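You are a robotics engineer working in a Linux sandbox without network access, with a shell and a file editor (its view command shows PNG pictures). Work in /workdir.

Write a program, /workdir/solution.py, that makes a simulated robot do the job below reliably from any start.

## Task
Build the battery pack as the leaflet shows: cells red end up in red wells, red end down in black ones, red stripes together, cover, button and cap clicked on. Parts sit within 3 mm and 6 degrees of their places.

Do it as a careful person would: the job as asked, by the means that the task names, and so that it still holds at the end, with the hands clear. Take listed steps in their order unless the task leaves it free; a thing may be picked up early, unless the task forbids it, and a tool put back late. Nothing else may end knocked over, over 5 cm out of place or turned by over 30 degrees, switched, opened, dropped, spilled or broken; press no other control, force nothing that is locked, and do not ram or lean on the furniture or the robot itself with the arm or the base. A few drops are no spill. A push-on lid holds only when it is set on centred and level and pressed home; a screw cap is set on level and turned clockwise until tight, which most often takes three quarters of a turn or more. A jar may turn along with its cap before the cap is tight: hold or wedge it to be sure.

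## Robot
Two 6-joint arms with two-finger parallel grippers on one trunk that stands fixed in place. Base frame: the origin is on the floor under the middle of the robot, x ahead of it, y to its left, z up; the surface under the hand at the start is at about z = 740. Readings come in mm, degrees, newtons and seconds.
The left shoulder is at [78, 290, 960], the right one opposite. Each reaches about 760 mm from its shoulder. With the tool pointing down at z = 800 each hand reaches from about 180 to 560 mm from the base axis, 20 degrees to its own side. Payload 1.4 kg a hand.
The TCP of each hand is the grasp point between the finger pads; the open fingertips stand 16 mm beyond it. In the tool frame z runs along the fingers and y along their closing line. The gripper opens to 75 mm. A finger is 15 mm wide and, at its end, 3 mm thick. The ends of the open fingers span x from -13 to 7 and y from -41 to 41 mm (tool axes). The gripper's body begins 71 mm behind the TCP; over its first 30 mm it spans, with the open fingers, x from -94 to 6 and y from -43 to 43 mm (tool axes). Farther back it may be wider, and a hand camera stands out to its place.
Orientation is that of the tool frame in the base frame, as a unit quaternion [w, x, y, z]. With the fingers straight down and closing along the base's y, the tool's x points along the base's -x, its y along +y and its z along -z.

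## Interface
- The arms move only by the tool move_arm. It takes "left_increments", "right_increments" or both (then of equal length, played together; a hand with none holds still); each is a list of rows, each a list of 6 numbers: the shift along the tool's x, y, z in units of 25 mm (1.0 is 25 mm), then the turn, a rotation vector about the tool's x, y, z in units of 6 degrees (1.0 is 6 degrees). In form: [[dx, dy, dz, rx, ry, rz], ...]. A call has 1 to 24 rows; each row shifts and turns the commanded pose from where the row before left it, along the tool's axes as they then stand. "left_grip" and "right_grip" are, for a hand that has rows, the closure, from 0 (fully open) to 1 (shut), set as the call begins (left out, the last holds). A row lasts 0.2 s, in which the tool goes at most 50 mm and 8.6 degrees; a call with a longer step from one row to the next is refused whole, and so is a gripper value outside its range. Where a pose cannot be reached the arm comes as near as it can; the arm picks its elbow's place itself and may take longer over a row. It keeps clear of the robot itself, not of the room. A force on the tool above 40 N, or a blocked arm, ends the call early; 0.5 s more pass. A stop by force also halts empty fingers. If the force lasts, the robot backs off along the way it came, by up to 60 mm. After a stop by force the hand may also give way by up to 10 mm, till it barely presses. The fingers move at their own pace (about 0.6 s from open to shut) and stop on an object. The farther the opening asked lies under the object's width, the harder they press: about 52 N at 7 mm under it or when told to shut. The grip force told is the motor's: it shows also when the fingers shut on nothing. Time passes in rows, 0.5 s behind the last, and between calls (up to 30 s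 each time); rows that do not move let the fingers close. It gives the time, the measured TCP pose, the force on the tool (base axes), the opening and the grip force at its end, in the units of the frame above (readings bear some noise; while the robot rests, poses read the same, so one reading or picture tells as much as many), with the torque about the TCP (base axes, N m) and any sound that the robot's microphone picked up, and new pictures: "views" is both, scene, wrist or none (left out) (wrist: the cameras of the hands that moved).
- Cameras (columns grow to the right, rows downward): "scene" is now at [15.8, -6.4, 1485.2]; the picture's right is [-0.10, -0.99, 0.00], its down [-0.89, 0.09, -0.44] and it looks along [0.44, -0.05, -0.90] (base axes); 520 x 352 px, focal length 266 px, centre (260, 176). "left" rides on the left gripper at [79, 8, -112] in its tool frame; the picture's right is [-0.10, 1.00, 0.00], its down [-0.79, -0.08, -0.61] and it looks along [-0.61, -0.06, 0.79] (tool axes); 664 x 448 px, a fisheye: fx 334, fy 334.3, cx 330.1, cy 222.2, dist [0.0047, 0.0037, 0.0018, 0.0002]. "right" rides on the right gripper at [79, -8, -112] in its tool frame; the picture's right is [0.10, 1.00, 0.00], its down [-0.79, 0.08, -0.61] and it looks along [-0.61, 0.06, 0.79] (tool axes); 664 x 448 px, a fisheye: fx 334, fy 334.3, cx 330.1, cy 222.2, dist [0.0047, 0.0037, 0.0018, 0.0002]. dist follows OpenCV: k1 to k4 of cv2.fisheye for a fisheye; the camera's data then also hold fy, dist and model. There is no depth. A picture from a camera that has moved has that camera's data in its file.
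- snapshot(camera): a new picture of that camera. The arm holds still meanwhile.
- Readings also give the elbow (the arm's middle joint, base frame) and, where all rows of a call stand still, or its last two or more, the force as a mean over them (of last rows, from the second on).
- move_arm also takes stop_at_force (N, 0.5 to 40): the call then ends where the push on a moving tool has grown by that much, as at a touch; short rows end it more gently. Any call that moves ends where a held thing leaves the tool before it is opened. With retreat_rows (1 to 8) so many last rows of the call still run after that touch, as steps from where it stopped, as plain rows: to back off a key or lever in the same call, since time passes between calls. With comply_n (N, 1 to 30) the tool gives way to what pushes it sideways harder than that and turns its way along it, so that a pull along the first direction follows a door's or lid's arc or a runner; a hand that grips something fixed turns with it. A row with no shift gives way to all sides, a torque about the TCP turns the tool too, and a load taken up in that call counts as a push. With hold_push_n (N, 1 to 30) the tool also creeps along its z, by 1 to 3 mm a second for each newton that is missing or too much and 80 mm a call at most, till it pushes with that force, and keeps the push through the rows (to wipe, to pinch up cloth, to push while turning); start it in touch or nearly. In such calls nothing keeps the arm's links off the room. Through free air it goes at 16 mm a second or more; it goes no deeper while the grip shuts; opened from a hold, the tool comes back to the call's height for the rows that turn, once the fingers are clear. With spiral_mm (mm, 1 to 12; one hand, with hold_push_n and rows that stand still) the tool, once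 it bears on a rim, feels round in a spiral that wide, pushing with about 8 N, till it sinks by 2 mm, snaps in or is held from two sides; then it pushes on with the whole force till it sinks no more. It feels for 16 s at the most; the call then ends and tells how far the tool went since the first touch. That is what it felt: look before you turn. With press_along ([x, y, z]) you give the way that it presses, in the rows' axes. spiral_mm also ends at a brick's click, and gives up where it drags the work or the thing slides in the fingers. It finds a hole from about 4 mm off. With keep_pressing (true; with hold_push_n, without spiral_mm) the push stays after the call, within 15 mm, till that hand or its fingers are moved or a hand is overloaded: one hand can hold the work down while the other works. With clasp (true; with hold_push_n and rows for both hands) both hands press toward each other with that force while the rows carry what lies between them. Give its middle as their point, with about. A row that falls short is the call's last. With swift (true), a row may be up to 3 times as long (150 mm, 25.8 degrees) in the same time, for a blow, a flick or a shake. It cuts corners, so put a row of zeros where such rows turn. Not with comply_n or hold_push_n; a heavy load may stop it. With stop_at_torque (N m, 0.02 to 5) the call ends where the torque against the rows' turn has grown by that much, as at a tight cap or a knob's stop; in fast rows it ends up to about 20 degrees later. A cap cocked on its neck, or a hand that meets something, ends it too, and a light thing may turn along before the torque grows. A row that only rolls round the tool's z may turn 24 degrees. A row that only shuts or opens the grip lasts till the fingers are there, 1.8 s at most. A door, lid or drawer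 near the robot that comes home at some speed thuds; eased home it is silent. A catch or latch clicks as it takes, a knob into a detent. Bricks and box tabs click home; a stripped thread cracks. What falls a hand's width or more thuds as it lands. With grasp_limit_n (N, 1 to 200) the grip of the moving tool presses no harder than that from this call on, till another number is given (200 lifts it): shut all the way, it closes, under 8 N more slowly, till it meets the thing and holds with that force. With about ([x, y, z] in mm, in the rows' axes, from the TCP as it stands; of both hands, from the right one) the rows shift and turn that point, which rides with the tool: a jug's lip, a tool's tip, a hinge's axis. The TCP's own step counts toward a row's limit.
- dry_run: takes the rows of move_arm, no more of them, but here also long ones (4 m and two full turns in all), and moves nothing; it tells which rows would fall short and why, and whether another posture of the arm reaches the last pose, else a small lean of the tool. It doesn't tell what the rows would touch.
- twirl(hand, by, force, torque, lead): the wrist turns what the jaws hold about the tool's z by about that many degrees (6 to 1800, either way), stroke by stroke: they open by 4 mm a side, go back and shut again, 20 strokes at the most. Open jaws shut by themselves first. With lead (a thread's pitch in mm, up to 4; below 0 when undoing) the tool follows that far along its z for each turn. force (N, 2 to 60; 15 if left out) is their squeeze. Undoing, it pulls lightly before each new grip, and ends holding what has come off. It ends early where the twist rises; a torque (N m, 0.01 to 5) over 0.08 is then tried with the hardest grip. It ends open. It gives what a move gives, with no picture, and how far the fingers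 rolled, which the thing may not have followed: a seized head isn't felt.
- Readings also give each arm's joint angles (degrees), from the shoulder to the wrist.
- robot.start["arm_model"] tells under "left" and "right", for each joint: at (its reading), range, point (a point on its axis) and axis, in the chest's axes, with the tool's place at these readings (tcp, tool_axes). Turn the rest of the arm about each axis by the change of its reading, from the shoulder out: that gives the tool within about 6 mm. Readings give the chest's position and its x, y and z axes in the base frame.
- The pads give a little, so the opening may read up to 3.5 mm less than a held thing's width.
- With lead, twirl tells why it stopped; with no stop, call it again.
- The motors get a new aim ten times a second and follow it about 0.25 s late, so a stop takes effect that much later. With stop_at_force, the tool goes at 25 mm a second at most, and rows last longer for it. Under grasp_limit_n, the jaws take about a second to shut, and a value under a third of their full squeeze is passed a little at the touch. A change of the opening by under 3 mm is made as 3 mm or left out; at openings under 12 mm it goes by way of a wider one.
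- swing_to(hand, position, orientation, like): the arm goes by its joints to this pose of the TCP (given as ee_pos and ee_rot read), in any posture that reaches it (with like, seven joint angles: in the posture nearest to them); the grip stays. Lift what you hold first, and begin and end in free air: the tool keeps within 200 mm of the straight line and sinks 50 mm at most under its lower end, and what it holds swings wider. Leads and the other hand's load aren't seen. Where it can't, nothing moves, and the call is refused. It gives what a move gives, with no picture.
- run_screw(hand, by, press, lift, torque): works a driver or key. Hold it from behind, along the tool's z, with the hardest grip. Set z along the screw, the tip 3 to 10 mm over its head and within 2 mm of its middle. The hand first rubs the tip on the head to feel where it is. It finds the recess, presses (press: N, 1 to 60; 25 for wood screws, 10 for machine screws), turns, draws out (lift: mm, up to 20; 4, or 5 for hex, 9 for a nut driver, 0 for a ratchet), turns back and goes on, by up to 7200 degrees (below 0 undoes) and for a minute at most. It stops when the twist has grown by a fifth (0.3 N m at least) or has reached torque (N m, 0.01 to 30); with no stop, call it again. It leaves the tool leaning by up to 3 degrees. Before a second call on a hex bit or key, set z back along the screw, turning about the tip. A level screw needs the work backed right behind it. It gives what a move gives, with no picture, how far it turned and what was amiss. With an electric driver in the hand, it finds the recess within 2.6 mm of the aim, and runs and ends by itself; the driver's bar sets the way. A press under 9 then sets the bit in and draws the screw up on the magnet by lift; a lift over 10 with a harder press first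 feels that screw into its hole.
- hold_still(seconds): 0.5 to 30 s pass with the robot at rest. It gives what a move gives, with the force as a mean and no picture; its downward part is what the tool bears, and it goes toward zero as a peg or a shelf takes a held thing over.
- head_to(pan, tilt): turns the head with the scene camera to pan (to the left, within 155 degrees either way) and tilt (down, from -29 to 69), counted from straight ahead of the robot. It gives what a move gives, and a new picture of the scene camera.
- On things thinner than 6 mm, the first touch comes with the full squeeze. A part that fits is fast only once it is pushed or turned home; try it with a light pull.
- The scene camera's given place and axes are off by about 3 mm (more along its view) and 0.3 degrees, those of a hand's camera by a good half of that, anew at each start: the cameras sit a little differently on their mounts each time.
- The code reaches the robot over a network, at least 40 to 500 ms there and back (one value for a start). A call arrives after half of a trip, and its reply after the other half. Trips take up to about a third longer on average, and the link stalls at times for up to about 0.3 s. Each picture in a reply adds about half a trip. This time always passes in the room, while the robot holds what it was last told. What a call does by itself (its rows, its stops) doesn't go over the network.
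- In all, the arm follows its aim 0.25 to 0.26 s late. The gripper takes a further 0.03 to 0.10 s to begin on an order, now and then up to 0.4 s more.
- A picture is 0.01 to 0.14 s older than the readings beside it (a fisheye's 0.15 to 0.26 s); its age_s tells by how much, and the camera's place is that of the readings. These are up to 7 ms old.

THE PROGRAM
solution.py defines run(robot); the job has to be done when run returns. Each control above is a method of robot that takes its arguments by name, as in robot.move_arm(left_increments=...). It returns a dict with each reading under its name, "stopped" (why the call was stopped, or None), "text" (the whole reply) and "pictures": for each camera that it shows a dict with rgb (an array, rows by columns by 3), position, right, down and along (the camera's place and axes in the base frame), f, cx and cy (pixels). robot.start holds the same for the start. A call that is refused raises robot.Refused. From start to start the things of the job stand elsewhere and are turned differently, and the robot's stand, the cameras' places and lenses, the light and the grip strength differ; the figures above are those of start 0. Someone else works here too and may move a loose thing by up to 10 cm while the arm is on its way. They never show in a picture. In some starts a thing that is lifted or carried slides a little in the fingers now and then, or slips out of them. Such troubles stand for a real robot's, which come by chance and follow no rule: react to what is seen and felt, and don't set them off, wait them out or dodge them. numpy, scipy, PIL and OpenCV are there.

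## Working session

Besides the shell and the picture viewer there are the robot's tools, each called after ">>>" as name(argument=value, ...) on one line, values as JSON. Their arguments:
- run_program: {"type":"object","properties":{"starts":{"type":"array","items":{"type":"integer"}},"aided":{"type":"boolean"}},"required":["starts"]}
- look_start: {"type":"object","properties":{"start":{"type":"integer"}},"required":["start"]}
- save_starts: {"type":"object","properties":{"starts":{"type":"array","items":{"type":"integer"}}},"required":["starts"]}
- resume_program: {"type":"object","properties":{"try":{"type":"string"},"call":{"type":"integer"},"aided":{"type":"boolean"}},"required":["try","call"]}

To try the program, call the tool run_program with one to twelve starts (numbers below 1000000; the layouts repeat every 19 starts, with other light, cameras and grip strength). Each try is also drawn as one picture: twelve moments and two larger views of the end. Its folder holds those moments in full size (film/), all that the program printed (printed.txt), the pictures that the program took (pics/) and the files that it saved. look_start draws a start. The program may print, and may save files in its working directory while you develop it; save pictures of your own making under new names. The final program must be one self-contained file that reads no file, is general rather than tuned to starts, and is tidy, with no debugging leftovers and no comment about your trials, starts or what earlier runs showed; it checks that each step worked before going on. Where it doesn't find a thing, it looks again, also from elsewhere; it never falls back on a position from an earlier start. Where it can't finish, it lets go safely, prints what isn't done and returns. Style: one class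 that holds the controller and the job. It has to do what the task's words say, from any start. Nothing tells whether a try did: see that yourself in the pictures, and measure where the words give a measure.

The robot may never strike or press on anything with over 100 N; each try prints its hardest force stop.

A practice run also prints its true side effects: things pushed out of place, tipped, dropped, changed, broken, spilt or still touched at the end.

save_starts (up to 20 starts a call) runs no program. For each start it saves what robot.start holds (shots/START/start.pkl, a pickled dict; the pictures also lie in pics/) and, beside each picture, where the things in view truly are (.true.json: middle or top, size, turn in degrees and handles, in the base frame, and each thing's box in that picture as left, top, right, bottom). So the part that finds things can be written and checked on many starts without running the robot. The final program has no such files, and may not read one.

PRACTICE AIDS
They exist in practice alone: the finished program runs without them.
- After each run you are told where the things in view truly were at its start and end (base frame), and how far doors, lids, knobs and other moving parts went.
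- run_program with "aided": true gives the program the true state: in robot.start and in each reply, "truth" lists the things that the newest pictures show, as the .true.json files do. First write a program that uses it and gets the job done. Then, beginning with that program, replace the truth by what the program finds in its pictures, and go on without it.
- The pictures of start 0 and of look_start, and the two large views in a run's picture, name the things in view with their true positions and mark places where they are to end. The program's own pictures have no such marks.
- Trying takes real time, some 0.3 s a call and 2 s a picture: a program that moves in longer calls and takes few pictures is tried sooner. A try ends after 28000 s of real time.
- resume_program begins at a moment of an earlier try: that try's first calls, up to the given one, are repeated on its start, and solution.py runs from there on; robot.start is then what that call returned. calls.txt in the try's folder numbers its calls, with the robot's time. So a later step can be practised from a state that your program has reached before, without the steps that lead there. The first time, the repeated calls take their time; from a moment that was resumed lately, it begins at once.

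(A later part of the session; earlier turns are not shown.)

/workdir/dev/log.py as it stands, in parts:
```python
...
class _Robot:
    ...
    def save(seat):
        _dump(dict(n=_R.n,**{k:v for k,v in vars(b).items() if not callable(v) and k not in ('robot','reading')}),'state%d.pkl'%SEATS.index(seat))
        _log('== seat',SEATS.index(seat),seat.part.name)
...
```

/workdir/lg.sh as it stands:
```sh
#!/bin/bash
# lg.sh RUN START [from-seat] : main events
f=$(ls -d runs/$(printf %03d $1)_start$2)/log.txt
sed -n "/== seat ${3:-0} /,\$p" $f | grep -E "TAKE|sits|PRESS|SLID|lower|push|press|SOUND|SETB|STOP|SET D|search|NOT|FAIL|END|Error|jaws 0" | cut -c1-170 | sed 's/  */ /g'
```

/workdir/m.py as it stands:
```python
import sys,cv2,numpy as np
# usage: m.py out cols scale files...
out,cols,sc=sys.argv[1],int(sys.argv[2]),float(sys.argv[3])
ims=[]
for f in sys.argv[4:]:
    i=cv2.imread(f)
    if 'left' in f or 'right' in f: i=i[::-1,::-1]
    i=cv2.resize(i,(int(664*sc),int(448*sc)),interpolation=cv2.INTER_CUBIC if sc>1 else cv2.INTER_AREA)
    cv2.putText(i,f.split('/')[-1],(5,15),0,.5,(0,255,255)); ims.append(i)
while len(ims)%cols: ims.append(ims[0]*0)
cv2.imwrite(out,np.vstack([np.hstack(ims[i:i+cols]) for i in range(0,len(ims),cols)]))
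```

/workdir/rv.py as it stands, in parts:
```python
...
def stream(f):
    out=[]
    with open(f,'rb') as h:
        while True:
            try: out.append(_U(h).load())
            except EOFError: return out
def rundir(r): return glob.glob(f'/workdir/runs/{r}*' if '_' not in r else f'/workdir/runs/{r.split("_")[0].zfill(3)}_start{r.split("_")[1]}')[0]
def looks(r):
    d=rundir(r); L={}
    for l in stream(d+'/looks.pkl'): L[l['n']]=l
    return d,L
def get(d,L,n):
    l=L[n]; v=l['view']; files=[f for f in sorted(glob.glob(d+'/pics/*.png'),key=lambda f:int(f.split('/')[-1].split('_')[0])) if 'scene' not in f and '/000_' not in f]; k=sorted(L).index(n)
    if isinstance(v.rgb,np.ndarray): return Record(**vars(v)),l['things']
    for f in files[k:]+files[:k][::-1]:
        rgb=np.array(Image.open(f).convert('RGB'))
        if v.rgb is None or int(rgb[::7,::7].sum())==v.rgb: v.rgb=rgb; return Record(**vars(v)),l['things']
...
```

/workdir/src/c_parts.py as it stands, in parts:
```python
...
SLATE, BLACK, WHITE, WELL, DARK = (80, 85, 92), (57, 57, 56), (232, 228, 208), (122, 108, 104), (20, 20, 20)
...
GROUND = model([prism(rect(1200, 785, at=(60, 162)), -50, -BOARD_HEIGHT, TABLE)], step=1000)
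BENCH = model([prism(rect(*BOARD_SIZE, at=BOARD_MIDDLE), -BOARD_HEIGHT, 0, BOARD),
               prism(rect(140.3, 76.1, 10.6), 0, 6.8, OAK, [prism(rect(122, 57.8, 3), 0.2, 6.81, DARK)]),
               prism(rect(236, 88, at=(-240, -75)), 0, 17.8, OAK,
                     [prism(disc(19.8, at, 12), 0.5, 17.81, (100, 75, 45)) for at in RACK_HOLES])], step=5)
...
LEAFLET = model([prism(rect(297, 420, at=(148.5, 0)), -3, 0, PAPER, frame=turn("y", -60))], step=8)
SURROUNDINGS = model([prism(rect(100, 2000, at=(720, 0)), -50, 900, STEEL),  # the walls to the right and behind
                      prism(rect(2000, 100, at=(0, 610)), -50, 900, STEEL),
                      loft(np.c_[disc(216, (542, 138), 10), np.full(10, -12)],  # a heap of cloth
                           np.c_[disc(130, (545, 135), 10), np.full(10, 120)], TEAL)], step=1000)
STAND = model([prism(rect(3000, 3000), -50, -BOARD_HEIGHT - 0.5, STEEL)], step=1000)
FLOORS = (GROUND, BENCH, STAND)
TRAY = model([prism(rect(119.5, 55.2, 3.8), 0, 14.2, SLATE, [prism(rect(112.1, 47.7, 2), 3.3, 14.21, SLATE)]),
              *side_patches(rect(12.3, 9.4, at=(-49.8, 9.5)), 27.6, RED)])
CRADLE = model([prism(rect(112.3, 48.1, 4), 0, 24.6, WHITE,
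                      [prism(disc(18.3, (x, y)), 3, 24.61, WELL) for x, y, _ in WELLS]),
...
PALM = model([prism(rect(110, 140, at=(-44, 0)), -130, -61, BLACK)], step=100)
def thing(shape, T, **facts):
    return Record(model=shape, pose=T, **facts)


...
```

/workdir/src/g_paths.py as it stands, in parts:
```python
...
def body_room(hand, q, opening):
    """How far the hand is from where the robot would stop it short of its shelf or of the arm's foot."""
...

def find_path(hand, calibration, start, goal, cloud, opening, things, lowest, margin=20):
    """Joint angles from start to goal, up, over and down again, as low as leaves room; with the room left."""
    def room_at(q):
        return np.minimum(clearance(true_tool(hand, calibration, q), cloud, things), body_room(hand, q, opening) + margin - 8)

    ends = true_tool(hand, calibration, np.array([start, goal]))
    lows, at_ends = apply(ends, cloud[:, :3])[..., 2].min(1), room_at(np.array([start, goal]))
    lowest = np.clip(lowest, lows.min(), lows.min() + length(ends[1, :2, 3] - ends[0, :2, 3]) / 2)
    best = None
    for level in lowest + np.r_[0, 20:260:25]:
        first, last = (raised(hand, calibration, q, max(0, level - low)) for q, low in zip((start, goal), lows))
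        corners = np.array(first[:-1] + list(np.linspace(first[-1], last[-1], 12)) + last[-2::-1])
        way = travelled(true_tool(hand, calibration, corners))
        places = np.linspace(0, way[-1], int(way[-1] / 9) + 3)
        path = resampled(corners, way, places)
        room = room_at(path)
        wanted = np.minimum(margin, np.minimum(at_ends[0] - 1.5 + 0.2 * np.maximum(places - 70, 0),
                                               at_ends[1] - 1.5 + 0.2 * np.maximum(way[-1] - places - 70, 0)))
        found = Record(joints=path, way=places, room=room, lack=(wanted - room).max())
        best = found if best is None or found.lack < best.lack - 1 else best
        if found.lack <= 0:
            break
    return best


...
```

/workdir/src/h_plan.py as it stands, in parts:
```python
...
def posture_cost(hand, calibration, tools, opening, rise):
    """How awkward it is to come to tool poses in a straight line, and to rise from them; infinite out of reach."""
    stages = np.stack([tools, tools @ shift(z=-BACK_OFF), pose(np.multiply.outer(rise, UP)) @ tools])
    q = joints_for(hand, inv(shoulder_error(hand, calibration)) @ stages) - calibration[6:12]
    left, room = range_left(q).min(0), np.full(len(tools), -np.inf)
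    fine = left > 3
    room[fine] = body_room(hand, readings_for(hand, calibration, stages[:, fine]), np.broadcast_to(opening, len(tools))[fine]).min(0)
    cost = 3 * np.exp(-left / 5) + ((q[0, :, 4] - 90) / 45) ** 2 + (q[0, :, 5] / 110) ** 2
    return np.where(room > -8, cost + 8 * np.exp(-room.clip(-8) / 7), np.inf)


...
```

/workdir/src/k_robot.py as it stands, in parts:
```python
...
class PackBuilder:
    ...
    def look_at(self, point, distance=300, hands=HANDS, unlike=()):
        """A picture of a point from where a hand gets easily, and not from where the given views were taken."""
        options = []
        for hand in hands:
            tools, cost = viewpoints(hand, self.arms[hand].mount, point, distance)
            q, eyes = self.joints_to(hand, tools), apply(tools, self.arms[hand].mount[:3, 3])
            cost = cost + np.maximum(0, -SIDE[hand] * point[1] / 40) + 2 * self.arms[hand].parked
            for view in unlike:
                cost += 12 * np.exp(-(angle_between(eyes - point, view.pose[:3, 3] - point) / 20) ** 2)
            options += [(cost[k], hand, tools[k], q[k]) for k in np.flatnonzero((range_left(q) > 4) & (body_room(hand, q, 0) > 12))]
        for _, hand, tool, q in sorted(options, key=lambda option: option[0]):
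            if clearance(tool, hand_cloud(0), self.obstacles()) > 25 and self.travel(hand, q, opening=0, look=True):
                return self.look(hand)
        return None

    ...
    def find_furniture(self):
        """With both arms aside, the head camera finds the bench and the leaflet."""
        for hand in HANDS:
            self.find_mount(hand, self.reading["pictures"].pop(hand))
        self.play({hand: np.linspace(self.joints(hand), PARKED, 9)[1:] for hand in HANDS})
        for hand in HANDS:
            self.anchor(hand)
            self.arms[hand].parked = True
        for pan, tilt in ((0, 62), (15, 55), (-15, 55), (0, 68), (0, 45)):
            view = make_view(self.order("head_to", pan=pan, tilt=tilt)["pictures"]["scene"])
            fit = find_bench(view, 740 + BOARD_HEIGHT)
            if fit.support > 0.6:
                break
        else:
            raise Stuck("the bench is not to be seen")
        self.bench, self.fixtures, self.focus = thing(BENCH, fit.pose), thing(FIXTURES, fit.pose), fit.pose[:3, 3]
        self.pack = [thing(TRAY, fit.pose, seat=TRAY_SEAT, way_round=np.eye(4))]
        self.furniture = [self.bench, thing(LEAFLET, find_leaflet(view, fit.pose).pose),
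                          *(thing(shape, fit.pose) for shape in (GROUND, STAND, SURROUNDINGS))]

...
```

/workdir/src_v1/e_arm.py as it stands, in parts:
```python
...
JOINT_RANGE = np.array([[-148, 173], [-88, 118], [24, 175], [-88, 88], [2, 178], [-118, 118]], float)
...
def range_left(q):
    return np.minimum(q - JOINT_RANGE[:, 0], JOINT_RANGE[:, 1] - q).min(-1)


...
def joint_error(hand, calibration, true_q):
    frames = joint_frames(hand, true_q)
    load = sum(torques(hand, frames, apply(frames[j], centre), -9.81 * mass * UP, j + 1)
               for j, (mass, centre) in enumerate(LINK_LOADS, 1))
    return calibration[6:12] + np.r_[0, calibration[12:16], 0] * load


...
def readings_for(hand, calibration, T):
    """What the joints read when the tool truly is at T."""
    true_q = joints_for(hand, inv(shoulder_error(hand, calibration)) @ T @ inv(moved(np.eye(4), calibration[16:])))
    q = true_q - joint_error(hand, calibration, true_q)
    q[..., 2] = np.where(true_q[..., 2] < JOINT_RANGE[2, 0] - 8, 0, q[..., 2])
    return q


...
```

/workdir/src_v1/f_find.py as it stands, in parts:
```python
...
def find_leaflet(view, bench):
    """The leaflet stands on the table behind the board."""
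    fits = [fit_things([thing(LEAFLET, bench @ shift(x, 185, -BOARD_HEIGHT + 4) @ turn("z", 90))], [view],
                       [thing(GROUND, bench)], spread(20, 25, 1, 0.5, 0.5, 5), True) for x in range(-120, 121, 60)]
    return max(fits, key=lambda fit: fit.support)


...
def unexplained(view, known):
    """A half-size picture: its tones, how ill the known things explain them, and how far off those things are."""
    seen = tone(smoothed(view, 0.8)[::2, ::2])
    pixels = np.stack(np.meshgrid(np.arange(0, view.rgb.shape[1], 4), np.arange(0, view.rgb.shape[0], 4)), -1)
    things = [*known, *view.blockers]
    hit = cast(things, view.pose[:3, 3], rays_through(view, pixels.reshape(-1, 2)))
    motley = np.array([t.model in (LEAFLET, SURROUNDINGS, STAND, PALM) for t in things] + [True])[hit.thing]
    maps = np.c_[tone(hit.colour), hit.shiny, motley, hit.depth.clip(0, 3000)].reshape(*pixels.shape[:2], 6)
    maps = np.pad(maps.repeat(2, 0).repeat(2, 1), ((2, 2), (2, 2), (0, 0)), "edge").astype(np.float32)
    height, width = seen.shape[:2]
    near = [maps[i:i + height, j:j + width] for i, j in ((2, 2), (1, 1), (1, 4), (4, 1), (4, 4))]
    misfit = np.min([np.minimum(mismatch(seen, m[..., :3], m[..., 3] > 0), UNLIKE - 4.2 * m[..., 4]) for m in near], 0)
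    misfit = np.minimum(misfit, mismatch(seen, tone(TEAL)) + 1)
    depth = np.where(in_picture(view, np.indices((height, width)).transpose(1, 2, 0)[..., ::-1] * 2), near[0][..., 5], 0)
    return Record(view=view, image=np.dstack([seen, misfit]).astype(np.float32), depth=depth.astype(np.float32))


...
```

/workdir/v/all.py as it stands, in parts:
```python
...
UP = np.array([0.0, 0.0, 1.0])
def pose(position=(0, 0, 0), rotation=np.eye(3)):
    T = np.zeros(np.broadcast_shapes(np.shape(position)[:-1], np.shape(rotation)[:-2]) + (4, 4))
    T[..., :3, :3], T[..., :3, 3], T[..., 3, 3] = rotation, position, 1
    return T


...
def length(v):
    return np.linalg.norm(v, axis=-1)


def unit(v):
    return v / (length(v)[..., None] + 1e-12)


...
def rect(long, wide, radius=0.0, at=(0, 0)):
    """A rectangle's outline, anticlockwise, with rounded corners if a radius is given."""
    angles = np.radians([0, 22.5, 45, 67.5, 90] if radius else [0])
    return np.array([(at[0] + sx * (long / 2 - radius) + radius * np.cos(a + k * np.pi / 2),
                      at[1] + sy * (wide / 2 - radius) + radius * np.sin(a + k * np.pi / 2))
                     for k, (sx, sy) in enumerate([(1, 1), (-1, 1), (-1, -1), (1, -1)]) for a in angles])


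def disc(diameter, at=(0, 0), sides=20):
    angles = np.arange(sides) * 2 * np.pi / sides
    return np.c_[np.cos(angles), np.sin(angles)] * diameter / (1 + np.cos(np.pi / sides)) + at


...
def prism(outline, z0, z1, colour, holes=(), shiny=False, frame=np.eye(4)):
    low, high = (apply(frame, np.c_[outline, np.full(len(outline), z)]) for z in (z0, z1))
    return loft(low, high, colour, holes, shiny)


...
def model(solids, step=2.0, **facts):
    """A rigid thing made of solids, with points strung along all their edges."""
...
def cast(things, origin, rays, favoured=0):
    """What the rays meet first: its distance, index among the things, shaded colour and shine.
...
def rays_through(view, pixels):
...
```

```bash
cd /workdir; cat > t.py <<'E'
from rv import *
d=rundir('16_9')
for p in stream(d+'/plays.pkl'):
    if 31<=p['n']<=41: print(p['n'],p['hand'],len(p['rows']),'q0',p['q0'],'goal',p['rows'][-1],'q1',p['q1'],'minq3',p['rows'][:,2].min())
import glob
for d in sorted(glob.glob('runs/016_*')):
    P=stream(d+'/plays.pkl'); R=np.vstack([p['rows'] for p in P]); print(d,R.min(0),R.max(0))
E
python3 t.py;  for s in 14 11 18; do echo "=== $s"; ./lg.sh 16 $s 0 | grep -E "SETB|STOP|SLID|FAIL" | grep -v "no narrow" | head -8 | cut -c1-130; done; grep -h "sits" runs/016_*/log.txt | grep -v "cell" | awk '{$1="";$2="";print}' | cut -c1-50 | awk 'NR%4==0' | head -40
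```

```text
31 left 5 q0 [ 8.8 72.7 33.4 50.8 92.3  8.7] goal [ 8.8 73.4 26.9 57.  92.6  8.3] q1 [ 8.7 73.3 27.3 56.8 92.4  8.5] minq3 26.886269555082396
32 left 11 q0 [ 8.7 73.3 27.3 56.8 92.4  8.5] goal [ 36.8  73.7  23.9  63.6 101.4  38.3] q1 [ 36.6  74.9  21.3  65.  101.2  37.9] minq3 23.90143755914963
33 left 3 q0 [ 36.6  74.9  21.3  65.  101.2  37.9] goal [ 36.9  78.6   0.1  66.5 101.6  38.7] q1 [ 36.8  65.5  26.4  53.1 101.4  38.3] minq3 0.07049936064306125
35 left 22 q0 [ 36.8  65.5  26.4  53.1 101.4  38.3] goal [ 36.7  71.8  -1.4  75.8 101.9  38.9] q1 [ 36.7  57.1  28.7  60.9 101.8  38.7] minq3 -1.4
37 left 24 q0 [ 36.7  57.1  28.7  60.9 101.8  38.7] goal [ 36.5  65.1  -0.1  84.6 101.8  38.5] q1 [ 36.4  52.3  26.2  71.4 101.6  38.3] minq3 -0.23531265474365914
38 left 24 q0 [ 36.4  52.3  26.2  71.4 101.6  38.3] goal [ 36.9  72.1  30.1  59.7 102.2  39. ] q1 [ 36.7  71.6  30.5  59.2 102.   38.7] minq3 28.940104192264776
39 left 1 q0 [ 36.7  71.6  30.5  59.2 102.   38.7] goal [ 36.7  70.1  32.8  58.1 102.2  39. ] q1 [ 36.7  71.3  31.7  58.5 102.1  38.8] minq3 32.8304900658814
40 left 7 q0 [ 36.7  71.3  31.7  58.5 102.1  38.8] goal [ 36.5  71.4  35.3  54.5 102.2  38.7] q1 [ 36.7  71.4  34.5  55.1 102.1  38.7] minq3 32.125573813013425
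41 left 1 q0 [ 36.7  71.4  34.5  55.1 102.1  38.7] goal [ 36.7  71.9  34.   55.6 102.   38.8] q1 [ 36.9  72.4  32.5  56.3 102.   38.7] minq3 34.0202939741197
runs/016_start1 [-73.  -34.8  52.7  37.   62.9 -82.6] [ 49.4  49.8 150.   83.4 118.2 113.7]
runs/016_start11 [-29.9 -22.6  26.3 -20.3  46.3 -68.5] [ 57.3  71.1 139.4  80.  103.2  75.2]
runs/016_start13 [-30.3 -23.   27.7 -86.1  43.4 -79.7] [ 63.3  66.3 167.7  83.2 103.1 100.1]
runs/016_start14 [-44.7 -23.1  27.6 -56.2  37.5 -86.6] [ 52.9  72.  148.1  84.8 117.5 102. ]
runs/016_start18 [-52.8 -24.5  30.7 -32.6  54.1 -90.7] [ 55.2  65.4 147.4  85.2 101.8 106.3]
runs/016_start2 [-42.  -22.8  26.2 -41.7  39.7 -72.6] [ 51.1  72.7 151.6  86.1 139.3 109.9]
runs/016_start3 [ -25.2  -22.7   27.4  -58.3   60.3 -105. ] [ 60.1  65.5 139.1  82.5 132.7  78.8]
runs/016_start6 [-44.2 -22.5  28.6  -6.5  52.2 -69. ] [ 61.4  70.9 144.7  85.9 112.9  97.5]
runs/016_start8 [-41.  -22.7  34.4 -24.1  74.9 -78.9] [ 65.1  70.2 146.2  85.1 106.7  88. ]
runs/016_start9 [-34.7 -22.7  -1.4 -20.7  56.2 -83.5] [ 54.8  79.5 131.1  87.8 120.7 110.8]
=== 14
112 304s look l 0.78/867 jump [ 0.2 -0.1 0. ] held 0.53 [ 4.1 0.8 -6.4 1.9 -2.3 0.7] SLID
137 364s look l 0.78/610 jump [-0.1 0.4 -0.5] held 0.57 [ 0.2 0.5 -3.5 0.6 -3.7 0.8] SLID
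149 392s look l 0.78/540 jump [-0. -0.4 -0.2] held 0.72 [-1. 0.6 -2.8 -0.8 -1.3 -1.1] SLID
251 660s look r 0.76/523 jump [ 0.1 -0.2 -0.3] held 0.76 [ 3.4 -0.6 5.6 0.4 1.7 -0.3] SLID
305 793s SETBACK the jaws missed the cap
=== 11
122 343s look l 0.71/664 jump [-1.3 -1.5 0.2] held 0.65 [ 6.5 1.5 -6.2 -1.1 4. 0.9] SLID
130 368s look l 0.69/697 jump [-0.5 -1.1 -0.9] held 0.61 [ 13.2 1. -13.2 -0.5 8.7 0.5] SLID
135 384s look l 0.61/687 jump [-0.8 -1.5 1.5] held 0.74 [ 23. 0. -21.7 -0.2 24.4 -0. ] SLID
143 408s look l 0.60/681 jump [-1.5 -1.5 -0.6] held 0.70 [ 18. 0.5 -16.1 -2.2 22.4 -0.8] SLID
179 503s look l 0.71/691 jump [ 0.9 -1.9 0.9] held 0.78 [ 2.6 2. 2.7 -1. 7.8 2.7] SLID
212 590s SETBACK the narrow bus bar does not sit in its place
212 590s SETBACK the narrow bus bar could not be put in its place
=== 18
21 100s SETBACK the cradle is not where it was
93 302s look l 0.89/772 jump [ 0.6 0.3 -0.2] held 0.49 [-7.8 -0.5 -0.1 0.4 -5.9 0.1] SLID
108 348s look l 0.73/904 jump [-0. 0.1 0.2] held 0.60 [-8.6 0.3 -0.6 -0.2 -8.2 0.4] SLID
123 393s look l 0.78/856 jump [-0.7 -1.1 -0.6] held 0.32 [ 0.9 0.5 -4.1 0.3 -1.9 -0. ] SLID
147 456s look l 0.77/632 jump [-0.5 -0.9 0.1] held 0.48 [ 1.6 -0.1 -3. -1.4 -0.7 0.3] SLID
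263 774s SETBACK the cap is not where it was
266 786s SETBACK the cap is not where it was
269 799s SETBACK the cap is not where it was
  sits True [-0.2 -1.4 -1.2 -1.1 0.6 0.3] pack [na
  sits True [-0.5 -1. 0.8 -2.8 1. -0.1] pack [nan 
  sits True [ 0.2 -0.5 0.3 0.1 -0.3 0.1] pack [nan
  sits True [-0.6 0.6 -1.1 1.8 1.4 -0.7] pack [nan
  sits True [ 0.5 0.2 -0.3 0.7 -1.4 -0.5] pack [80
  sits True [-1.3 0.3 0.7 -1.1 1.3 0.3] pack [nan 
  sits True [-0.1 -0.3 0.9 0.6 0. 0.2] pack [ 55. 
  sits True [ 0.3 0.6 -1.1 0.5 -0.1 0.3] pack [nan
  sits True [ 0.7 0.9 -0.2 0.1 -1. 0.6] pack [53. 
  sits True [-1.7 0.4 1.4 -1.3 1.7 -0.3] pack [nan
  sits True [ 0.7 -1.1 1.1 0.1 -0.2 -0.5] pack [ n
  sits True [ 1.3 -0.6 -0.7 -1.2 -2.7 4.2] pack [n
  sits True [-0.5 0.5 -1.4 1.7 0.4 0.2] pack [26. 
  sits True [-1.3 -0. 1. -0.5 1.7 -0.4] pack [nan 
  sits True [-0.2 -1.4 0.6 0.1 -0.1 -0.6] pack [ n
  sits True [-0.8 0.7 0.6 0.1 -1.2 -0.1] pack [nan
  sits True [ 0.7 1.2 0.4 -0.1 -0.7 -0.3] pack [68
  sits True [-1.7 0.4 1.1 -0.6 1.6 -0.1] pack [nan
  sits True [ 1. -1.7 0.5 -0.3 0.2 -0.1] pack [ 72
  sits True [-0.7 -0. 0.2 0.1 -0.1 0.1] pack [71.]
  sits True [-0.2 -1. -0.3 -1. 0.3 0.7] pack [40. 
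  sits True [-1.8 -0.2 1.5 -1.5 1.2 -0.2] pack [na
  sits True [-0.8 0.5 -0.4 0.5 -0.1 -0. ] pack [na
  sits True [-0.9 0.2 0.4 -0.4 0.2 0.2] pack [61.]
  sits True [ 0.2 0.6 -0.7 1. -0.3 -0.2] pack [35.
  sits True [-1.3 0.1 1.1 -1.4 0.6 -0.2] pack [nan
  sits True [-0.7 -0.8 -1.3 -0.1 -0. -0.8] pack [ 
  sits True [-0.5 -0.5 0.4 0. 1.3 -0.1] pack [70.]
  sits True [ 0.9 1. 0.5 1.3 -1.8 -0.2] pack [34. 
  sits True [-0.9 -0.2 0.7 -1.4 1.6 -0.2] pack [na
  sits True [-0.2 0.9 0.1 -0.5 -0.3 -0.3] pack [na
  sits True [-1.5 0.5 -0. -0.2 -0.7 0.8] pack [81.
  sits True [-0.1 0.2 -0.1 0.8 0.3 -0.2] pack [nan
  sits True [-1. -0.3 0.3 -1.4 0.8 -0.2] pack [72.
  sits True [ 0.4 -0. -0.1 -0.5 -3.2 0.4] pack [na
  sits True [ 0.3 0.7 0.4 0.1 -0.3 0.4] pack [nan 
```

```bash
cd /workdir; cat > t.py <<'E'
from rv import *
d,L=looks('16_1')
# shelf edge points picked in raw pictures
for n in (21,22,23):
    v,th=get(d,L,n); print(n,v.pose[:3,3]); Image.fromarray(v.rgb).save(f'v/r{n}.png')
E
python3 t.py; python3 m.py v/a.png 2 1 v/r21.png v/r22.png v/r23.png runs/016_start1/pics/000_scene.png; sed -n 1,125p src/b_solid.py | grep -n "^def \|\"\"\"" 
```

```text
21 [ 80.5 413.8 931.4]
22 [ 162.6  367.3 1049. ]
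23 [ 33.1 451.9 995.6]
6:def rect(long, wide, radius=0.0, at=(0, 0)):
7:    """A rectangle's outline, anticlockwise, with rounded corners if a radius is given."""
14:def disc(diameter, at=(0, 0), sides=20):
19:def loft(low, high, colour, holes=(), shiny=False):
20:    """The convex solid between two outlines of equally many points, less its convex holes."""
37:def prism(outline, z0, z1, colour, holes=(), shiny=False, frame=np.eye(4)):
42:def patch(outline, z, colour, shiny=False, frame=np.eye(4)):
43:    """A mark painted on a face."""
50:def side_patches(outline, half_width, colour):
51:    """The same mark on both long sides; the outline is given in x and z."""
55:def model(solids, step=2.0, **facts):
56:    """A rigid thing made of solids, with points strung along all their edges."""
74:def near_ray(origin, rays, middle, radius):
80:def crossing(solid, origin, rays):
81:    """Where rays enter and leave a convex solid, and by which faces."""
90:def cast(things, origin, rays, favoured=0):
91:    """What the rays meet first: its distance, index among the things, shaded colour and shine.
94:    """
```

View /workdir/v/a.png

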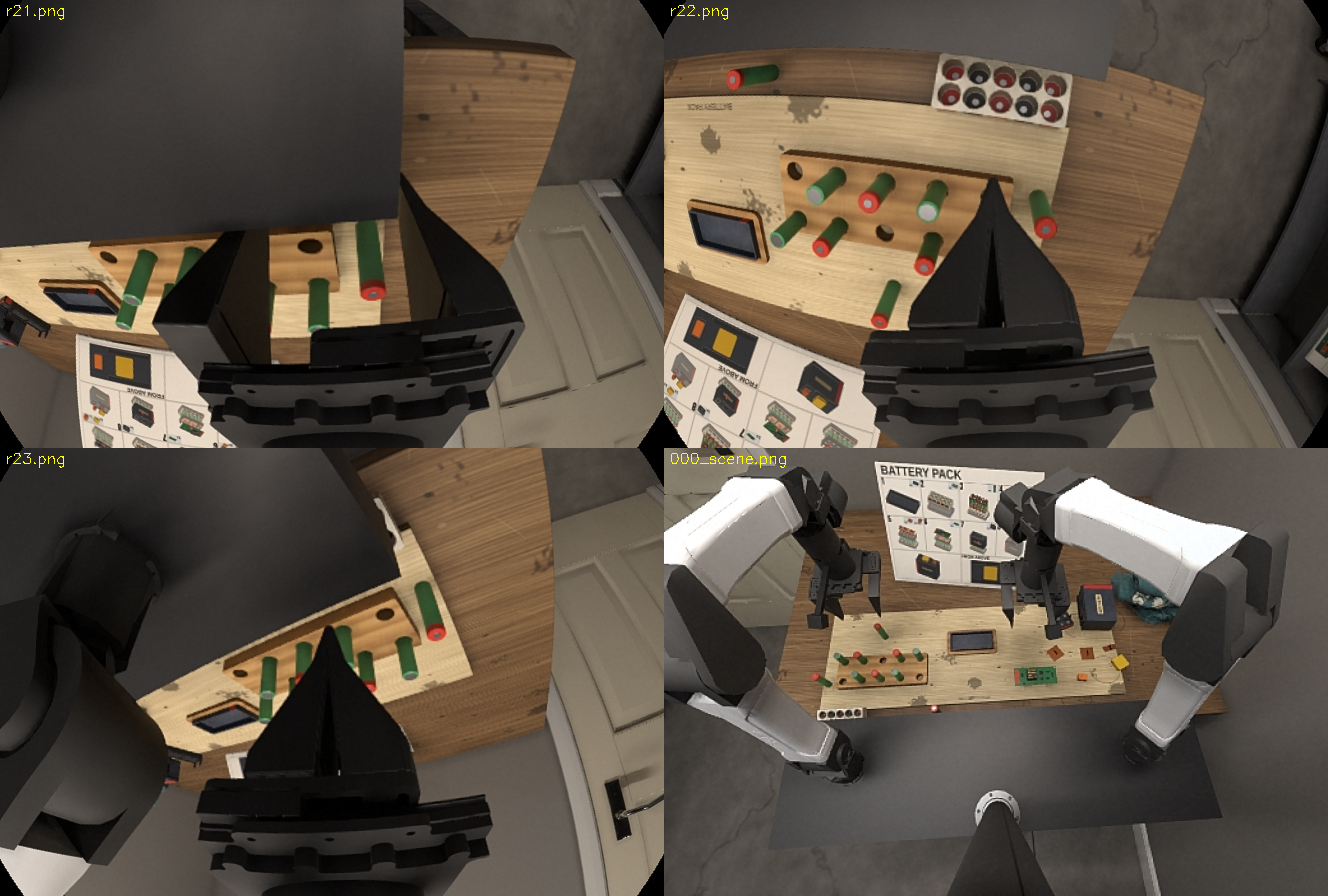

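```bash
cd /workdir; cat > t.py <<'E'
from rv import *
d,L=looks('16_1')
A=np.zeros((3,3));b=np.zeros(3);R=[]
for n,p in ((21,(398,218)),(22,(443,81)),(23,(400,128))):
    v,th=get(d,L,n); r=rays_through(v,np.array([p],float))[0]; M=np.eye(3)-np.outer(r,r); A+=M;b+=M@v.pose[:3,3]; R.append((M,v.pose[:3,3]))
x=np.linalg.solve(A,b); print(x,[length(M@(x-c)) for M,c in R])
v,th=get(d,L,22)
for p in ((0,64),(150,48),(270,54)):
    r=rays_through(v,np.array([p],float))[0]; print(v.pose[:3,3]+r*(x[2]-v.pose[2,3])/r[2])
v,th=get(d,L,23)
for p in ((45,140),(165,140),(110,65),(140,245)):
    r=rays_through(v,np.array([p],float))[0]; print(v.pose[:3,3]+r*(x[2]-v.pose[2,3])/r[2])
E
python3 t.py; sed -n 19,125p src/b_solid.py; grep -A12 "TAKE cap" runs/016_start14/log.txt | head -30 | cut -c1-140
```

```text
[160.  429.3 858.3] [np.float64(0.09908949018951638), np.float64(0.7774505262716231), np.float64(0.7509933485075596)]
[165.9 102.2 858.3]
[162.9 255.7 858.3]
[163.  331.4 858.3]
[ 32.  245.3 858.3]
[ 91.  313.6 858.3]
[ 37.6 331.1 858.3]
[155.1 183.4 858.3]
def loft(low, high, colour, holes=(), shiny=False):
    """The convex solid between two outlines of equally many points, less its convex holes."""
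    n, corners = len(low), np.vstack([low, high])
    middle = corners.mean(0)
    low_next, high_next = np.roll(low, -1, 0), np.roll(high, -1, 0)
    normals = np.vstack([np.cross(high_next - low, high - low_next),
                         np.cross(low - middle, low_next - middle).sum(0),
                         np.cross(high - middle, high_next - middle).sum(0)])
    on_face = np.vstack([low, low[0], high[0]])
    normals = unit(normals) * np.sign(((on_face - middle) * normals).sum(1))[:, None]
    side = np.arange(n)
    return Record(normals=normals, offsets=(corners @ normals.T).max(0), corners=corners, middle=middle,
                  radius=np.linalg.norm(corners - middle, axis=1).max(), colour=np.array(colour, float),
                  holes=holes, shiny=shiny, painted=False,
                  starts=np.vstack([low, high, low]), ends=np.vstack([low_next, high_next, high]),
                  faces=np.c_[np.r_[side, side, side], np.r_[[n] * n, [n + 1] * n, (side - 1) % n]])


def prism(outline, z0, z1, colour, holes=(), shiny=False, frame=np.eye(4)):
    low, high = (apply(frame, np.c_[outline, np.full(len(outline), z)]) for z in (z0, z1))
    return loft(low, high, colour, holes, shiny)


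def patch(outline, z, colour, shiny=False, frame=np.eye(4)):
    """A mark painted on a face."""
    mark = prism(outline, z - 0.05, z + 0.05, colour, shiny=shiny, frame=frame)
    top = slice(len(outline), 2 * len(outline))
    mark.starts, mark.ends, mark.faces, mark.painted = mark.starts[top], mark.ends[top], mark.faces[top], True
    return mark


def side_patches(outline, half_width, colour):
    """The same mark on both long sides; the outline is given in x and z."""
    return [patch(outline * [1, s], half_width, colour, frame=turn("x", 90 * s)) for s in (1, -1)]


def model(solids, step=2.0, **facts):
    """A rigid thing made of solids, with points strung along all their edges."""
    columns = []
    for solid in solids:
        for piece in (solid, *solid.holes):
            along = piece.ends - piece.starts
            counts = np.ceil(np.linalg.norm(along, axis=1) / step - 0.377).astype(int)
            edge = np.repeat(np.arange(len(counts)), counts)
            share = np.concatenate([(np.arange(n) + 0.5) / max(n, 1) for n in counts])
            columns.append((piece.starts[edge] + along[edge] * share[:, None], unit(along)[edge],
                            piece.normals[piece.faces[edge]], np.full(len(edge), piece is not solid)))
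    points, tangents, normals, hollow = (np.concatenate(c) for c in zip(*columns))
    corners = np.vstack([s.corners for s in solids])
    low, high = corners.min(0), corners.max(0)
    return Record(solids=solids, points=points, tangents=tangents, normals=normals, hollow=hollow,
                  corners=corners, low=low, high=high, middle=(low + high) / 2,
                  radius=np.linalg.norm(high - low) / 2, **facts)


def near_ray(origin, rays, middle, radius):
    way = middle - origin
    reach = way @ way - radius ** 2
    return np.flatnonzero(rays @ way > np.sqrt(reach)) if reach > 0 else np.arange(len(rays))


def crossing(solid, origin, rays):
    """Where rays enter and leave a convex solid, and by which faces."""
    slope = rays @ solid.normals.T
    slope[slope == 0] = 1e-12
    t = (solid.offsets - solid.normals @ origin) / slope
    entering, leaving = np.where(slope < 0, t, -np.inf), np.where(slope > 0, t, np.inf)
    face_in, face_out, rows = entering.argmax(1), leaving.argmin(1), np.arange(len(rays))
    return entering[rows, face_in], leaving[rows, face_out], face_in, face_out


def cast(things, origin, rays, favoured=0):
    """What the rays meet first: its distance, index among the things, shaded colour and shine.

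    The first so many things are favoured: they show even where they sink a little into the others.
    """
    n = len(rays)
    hit = Record(depth=np.full(n, np.inf), thing=np.full(n, -1), colour=np.full((n, 3), 90.0),
                 shiny=np.zeros(n, bool))
    for index, thing in enumerate(things):
        near = near_ray(origin, rays, apply(thing.pose, thing.model.middle), thing.model.radius)
        if not len(near):
            continue
        start, local = apply(inv(thing.pose), origin), rays[near] @ thing.pose[:3, :3]
        slack = 4.0 * (index >= favoured) * (hit.thing >= 0) * (hit.thing < favoured)
        for solid in thing.model.solids:
            k = near_ray(start, local, solid.middle, solid.radius)
            if not len(k):
                continue
            t, end, face, _ = crossing(solid, start, local[k])
            keep = (t < end) & (t > 0) & (t < hit.depth[near[k]])
            k, t, end = k[keep], t[keep], end[keep]
            normal, colour = solid.normals[face[keep]], np.tile(solid.colour, (len(k), 1))
            for hole in solid.holes:
                h = near_ray(start, local[k], hole.middle, hole.radius)
                t0, t1, _, face = crossing(hole, start, local[k[h]])
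                inside = (t0 <= t[h] + 0.5) & (t[h] < t1) & (t0 < t1)
                h = h[inside]
                t[h], normal[h], colour[h] = t1[inside], -hole.normals[face[inside]], hole.colour
            keep = (t < end) & (t < hit.depth[near[k]] - slack[near[k]])
            k = near[k[keep]]
            sky = np.clip(normal[keep] @ thing.pose[2, :3], -0.3, 1)[:, None]
            hit.depth[k], hit.thing[k], hit.shiny[k] = t[keep], index, solid.shiny
            hit.colour[k] = colour[keep] * (sky + (1 - sky) * SIDE_LIGHT)
    return hit


300 783s TAKE cap left grasp 4 w 34 skew 0 seats True cost 2.2 [ 267.  -141.9   -0.2]
301 787s   look l 0.95/105 jump [0.2 1.3 0.6] 
301 787s   refit CAP 0.63/148/1.00 [-0.1 -0.6 -0.2  0.9 -0.3  0.7] 
302 789s   glide miss [ 3.8 -2.9  4.1] F [-2  1  0]
302 789s   look l 0.95/96 jump [ 0.5  0.2 -0.3] 
302 789s   refit CAP 0.63/148/1.00 [-0.  -0.2  0.1  0.  -0.  -0.1] 
303 791s   glide miss [ 4.3 -2.3  5.5] F [-2  4  0]
304 791s   jaws 48.0 -> 47.7, 0 N
305 793s   glide miss [ 3.9 -0.6  0.7] F [ 2 -3  0]
305 793s SETBACK the jaws missed the cap
305 793s TAKE cap left grasp 2 w 34 skew 0 seats True cost 2.7 [ 267.6 -141.9   -0.3]
306 795s   look l 0.95/122 jump [-1.6 -0.6  0.4] 
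306 795s   refit CAP 0.71/149/1.00 [ 0.1  1.1  0.5 -0.9 -0.3  0.2] 
307 797s   glide miss [ 3.  -1.4  3.7] F [-2  3  1]
307 797s   look l 0.95/115 jump [ 1.4  0.4 -0.1] 
307 797s   refit CAP 0.73/148/1.00 [-0.1 -0.6 -0.1 -0.1  0.1 -0.3] 
308 799s   glide miss [ 1.3 -1.5  5.2] F [0 1 1]
309 800s   jaws 0.0 -> 32.9, 53 N
310 802s   glide miss [ 1.7 -0.9  2.1] F [-1  0 -1]
310 802s   look l 0.93/123 jump [-0.7 -0.1 -0.2] held 0.62 [ 4.7 -0.1  3.2  0.1  0.4 -0.1]
310 802s INSERT 18
311 807s   look l 0.81/352 jump [ 0.9 -1.8 -0.1] held 0.72 [ 4.9 -0.   3.1  0.1  0.2 -0.1]
311 807s   refit COVER 0.83/627/0.97 [-0.2 -0.1  0.1 -0.   0.  -0.1] 
```

```bash
cd /workdir; rm -rf src_v2; cp -r src src_v2; python3 - <<'E'
import re
def sub(f,a,b,n=1):
    s=open(f).read(); assert s.count(a)>=1,(f,a); assert n!=1 or s.count(a)==1,(f,a,s.count(a)); open(f,'w').write(s.replace(a,b))
# robot's body as something that hides and is in the way
sub('src/c_parts.py','''FLOORS = (GROUND, BENCH, STAND)
''','''FLOORS = (GROUND, BENCH, STAND)
TRUNK = model([prism(rect(400, 860, at=(-40, 0)), 845, 860, BLACK),  # the robot's shelf and the feet of its arms, in the base frame
               *(prism(disc(90, (60, y), 8), 860, 1000, BLACK) for y in (-300, 300))], step=1000)
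''')
sub('src/f_find.py','(LEAFLET, SURROUNDINGS, STAND, PALM)','(LEAFLET, SURROUNDINGS, STAND, TRUNK, PALM)')
sub('src/k_robot.py','''thing(LEAFLET, find_leaflet(view, fit.pose).pose),
''','''thing(LEAFLET, find_leaflet(view, fit.pose).pose), thing(TRUNK, np.eye(4)),
''')
sub('src/k_robot.py','''            for view in unlike:
''','''            cost += 20 * (cast(self.furniture, point + 20 * UP, unit(eyes - point)).depth < distance)
            for view in unlike:
''')
# reach
sub('src/e_arm.py','''    q = true_q - joint_error(hand, calibration, true_q)
    q[..., 2] = np.where(true_q[..., 2] < JOINT_RANGE[2, 0] - 8, 0, q[..., 2])
    return q
''','''    return true_q - joint_error(hand, calibration, true_q)
''')
sub('src/h_plan.py','''    cost = 3 * np.exp(-left / 5) + ((q[0, :, 4] - 90) / 45) ** 2 + (q[0, :, 5] / 110) ** 2
''','''    stretched = 12 * np.exp((27 - q[..., 2].min(0)) / 5)
    cost = 3 * np.exp(-left / 5) + stretched + ((q[0, :, 4] - 90) / 45) ** 2 + (q[0, :, 5] / 110) ** 2
''')
# swing out round the arm's foot
sub('src/g_paths.py','''def find_path(''','''def swing(hand, first, last, opening):
    """Joint angles from first to last, with the arm reaching out on the way where the hand would meet the robot."""
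    bulge = np.outer(np.sin(np.linspace(0, np.pi, 16)) ** 0.5, (0, 1, -1, 0, 0, 0))
    ways = np.linspace(first, last, 16) + np.multiply.outer((0, 8, 16, 24, 32), bulge)
    room = np.where(range_left(ways[:, 1:-1]) > 0, body_room(hand, ways[:, 1:-1], opening), -np.inf)
    return ways[np.minimum(room - 15, 0).sum(1).argmax()]


def find_path(''')
sub('src/g_paths.py','list(np.linspace(first[-1], last[-1], 12))','list(swing(hand, first[-1], last[-1], opening))')
sub('src/g_paths.py','''np.sin(np.linspace(0, np.pi, 16)) ** 0.5''','''np.sqrt(1 - np.linspace(-1, 1, 16) ** 2)''')
E
cat pt.py; cat build.sh; cat lib.py; cat par.sh
```

```text
from fv import *
if __name__=='__main__':
  for s in map(int,sys.argv[1:]):
    D=survey_data(s); loose=found(s); b=D['bench']; fur=furn(D)+[thing(FIXTURES,b)]; pack=[]; cal={h:D['arms'][h][0] for h in HANDS}; out=[]; t0=time.time(); tm=0
    for st in SEATS:
        T=b@st.place; c=[t for t in loose if t.model is st.part]
        part=min(c,key=lambda t:angle_between(t.pose[:3,2],T[:3,2])//45*1000+length(t.pose[:3,3]-T[:3,3]))
        t1=time.time(); loose.remove(part)
        plan=plan_moves(part,LIFT,Record(pose=shift(z=st.drop)@T,rise=st.rise-st.drop),fur+pack+loose,b,cal,[]); tm=max(tm,time.time()-t1)
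        pack.append(thing(st.part,T))
        def d(m):
            a,z=(angle_between(stages(m.grasp,P)[0][:3,2],-UP) for P in (m.taken,m.left))
            return m.hand[0]+('%.0f'%z if abs(a-z)<5 else '%.0f>%.0f'%(a,z))+('w%.0f'%m.grasp.width if st.part in (COVER,CRADLE,CARRIER) and m.grasp.width not in (48,47.6,57) else '')+('s%d'%m.skew if m.skew else '')
        out.append((st.part.name[:3]+':' if st.part is not CELL else '')+('NONE' if plan is None else '+'.join(map(d,plan))+('(%.0f)'%plan[0].cost if plan[0].cost>7 else '')))
    print(s,'%.0fs max %.1f'%(time.time()-t0,tm),' '.join(out),flush=True)
#!/bin/bash
# usage: build.sh [dev files...]  -> solution.py
cd /workdir; cat src/*.py "$@" > solution.py; python -m py_compile solution.py && wc -l solution.py
import glob,pickle,time,sys
exec(compile(''.join(open(f).read() for f in sorted(glob.glob('/workdir/src/*.py'))),'/workdir/v/all.py','exec'))
open('/workdir/v/all.py','w').write(''.join(open(f).read() for f in sorted(glob.glob('/workdir/src/*.py'))))
from truth import truth,nest
np.set_printoptions(suppress=True,precision=1,linewidth=200)
def overlay(view,things,others=(),sc=3,size=None,at=None,lab=None):
    im=cv2.resize((255*(view.rgb[...,::-1]/255.)**.75).astype('u1'),None,fx=sc,fy=sc,interpolation=cv2.INTER_CUBIC)
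    if len(things):
        e=expected_edges(view,things,others,most=3000)
        for p in e.pixels: cv2.circle(im,tuple(np.round(((p+.5)*sc-.5)*4).astype(int)),3,(255,0,255),-1,cv2.LINE_AA,2)
    if size:
        c=(project(view,apply(things[0].pose,things[0].model.middle) if at is None else np.array(at,float))*sc).astype(int)
        im=cv2.getRectSubPix(im,size,(float(c[0]),float(c[1])))
    im=im[::-1,::-1].copy() if view.dist is not None else im
    if lab is not None: cv2.putText(im,str(lab),(3,14),0,.5,(0,0,0),3); cv2.putText(im,str(lab),(3,14),0,.5,(0,255,255))
    return im
def tile(ims,cols,out='/workdir/v/a.png'):
    ims=list(ims)
    while len(ims)%cols: ims.append(ims[0]*0)
    cv2.imwrite(out,np.vstack([np.hstack(ims[i:i+cols]) for i in range(0,len(ims),cols)]))
def survey_data(s):
    D=pickle.load(open(glob.glob(f'/workdir/runs/0{"09" if s<10 else "10"}_start{s}/survey.pkl')[0],'rb'))
    for v in D['V']: v.blockers=hand_things(v.tool,v.opening)
    D['scene'].blockers=[]
    D['fix']=D['bench']@inv(shift(*nest(s),752)@turn('z',-90))   # true frame -> frame of the run
    return D
#!/bin/bash
# par.sh script args... : splits the args over two processes
export OMP_NUM_THREADS=1 OPENBLAS_NUM_THREADS=1; s=$1; shift; a=("$@"); h=$(( (${#a[@]}+1)/2 ))
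python $s ${a[@]:0:$h} > v/o1.txt 2>&1 & python $s ${a[@]:$h} > v/o2.txt 2>&1; wait; cat v/o1.txt v/o2.txt
```

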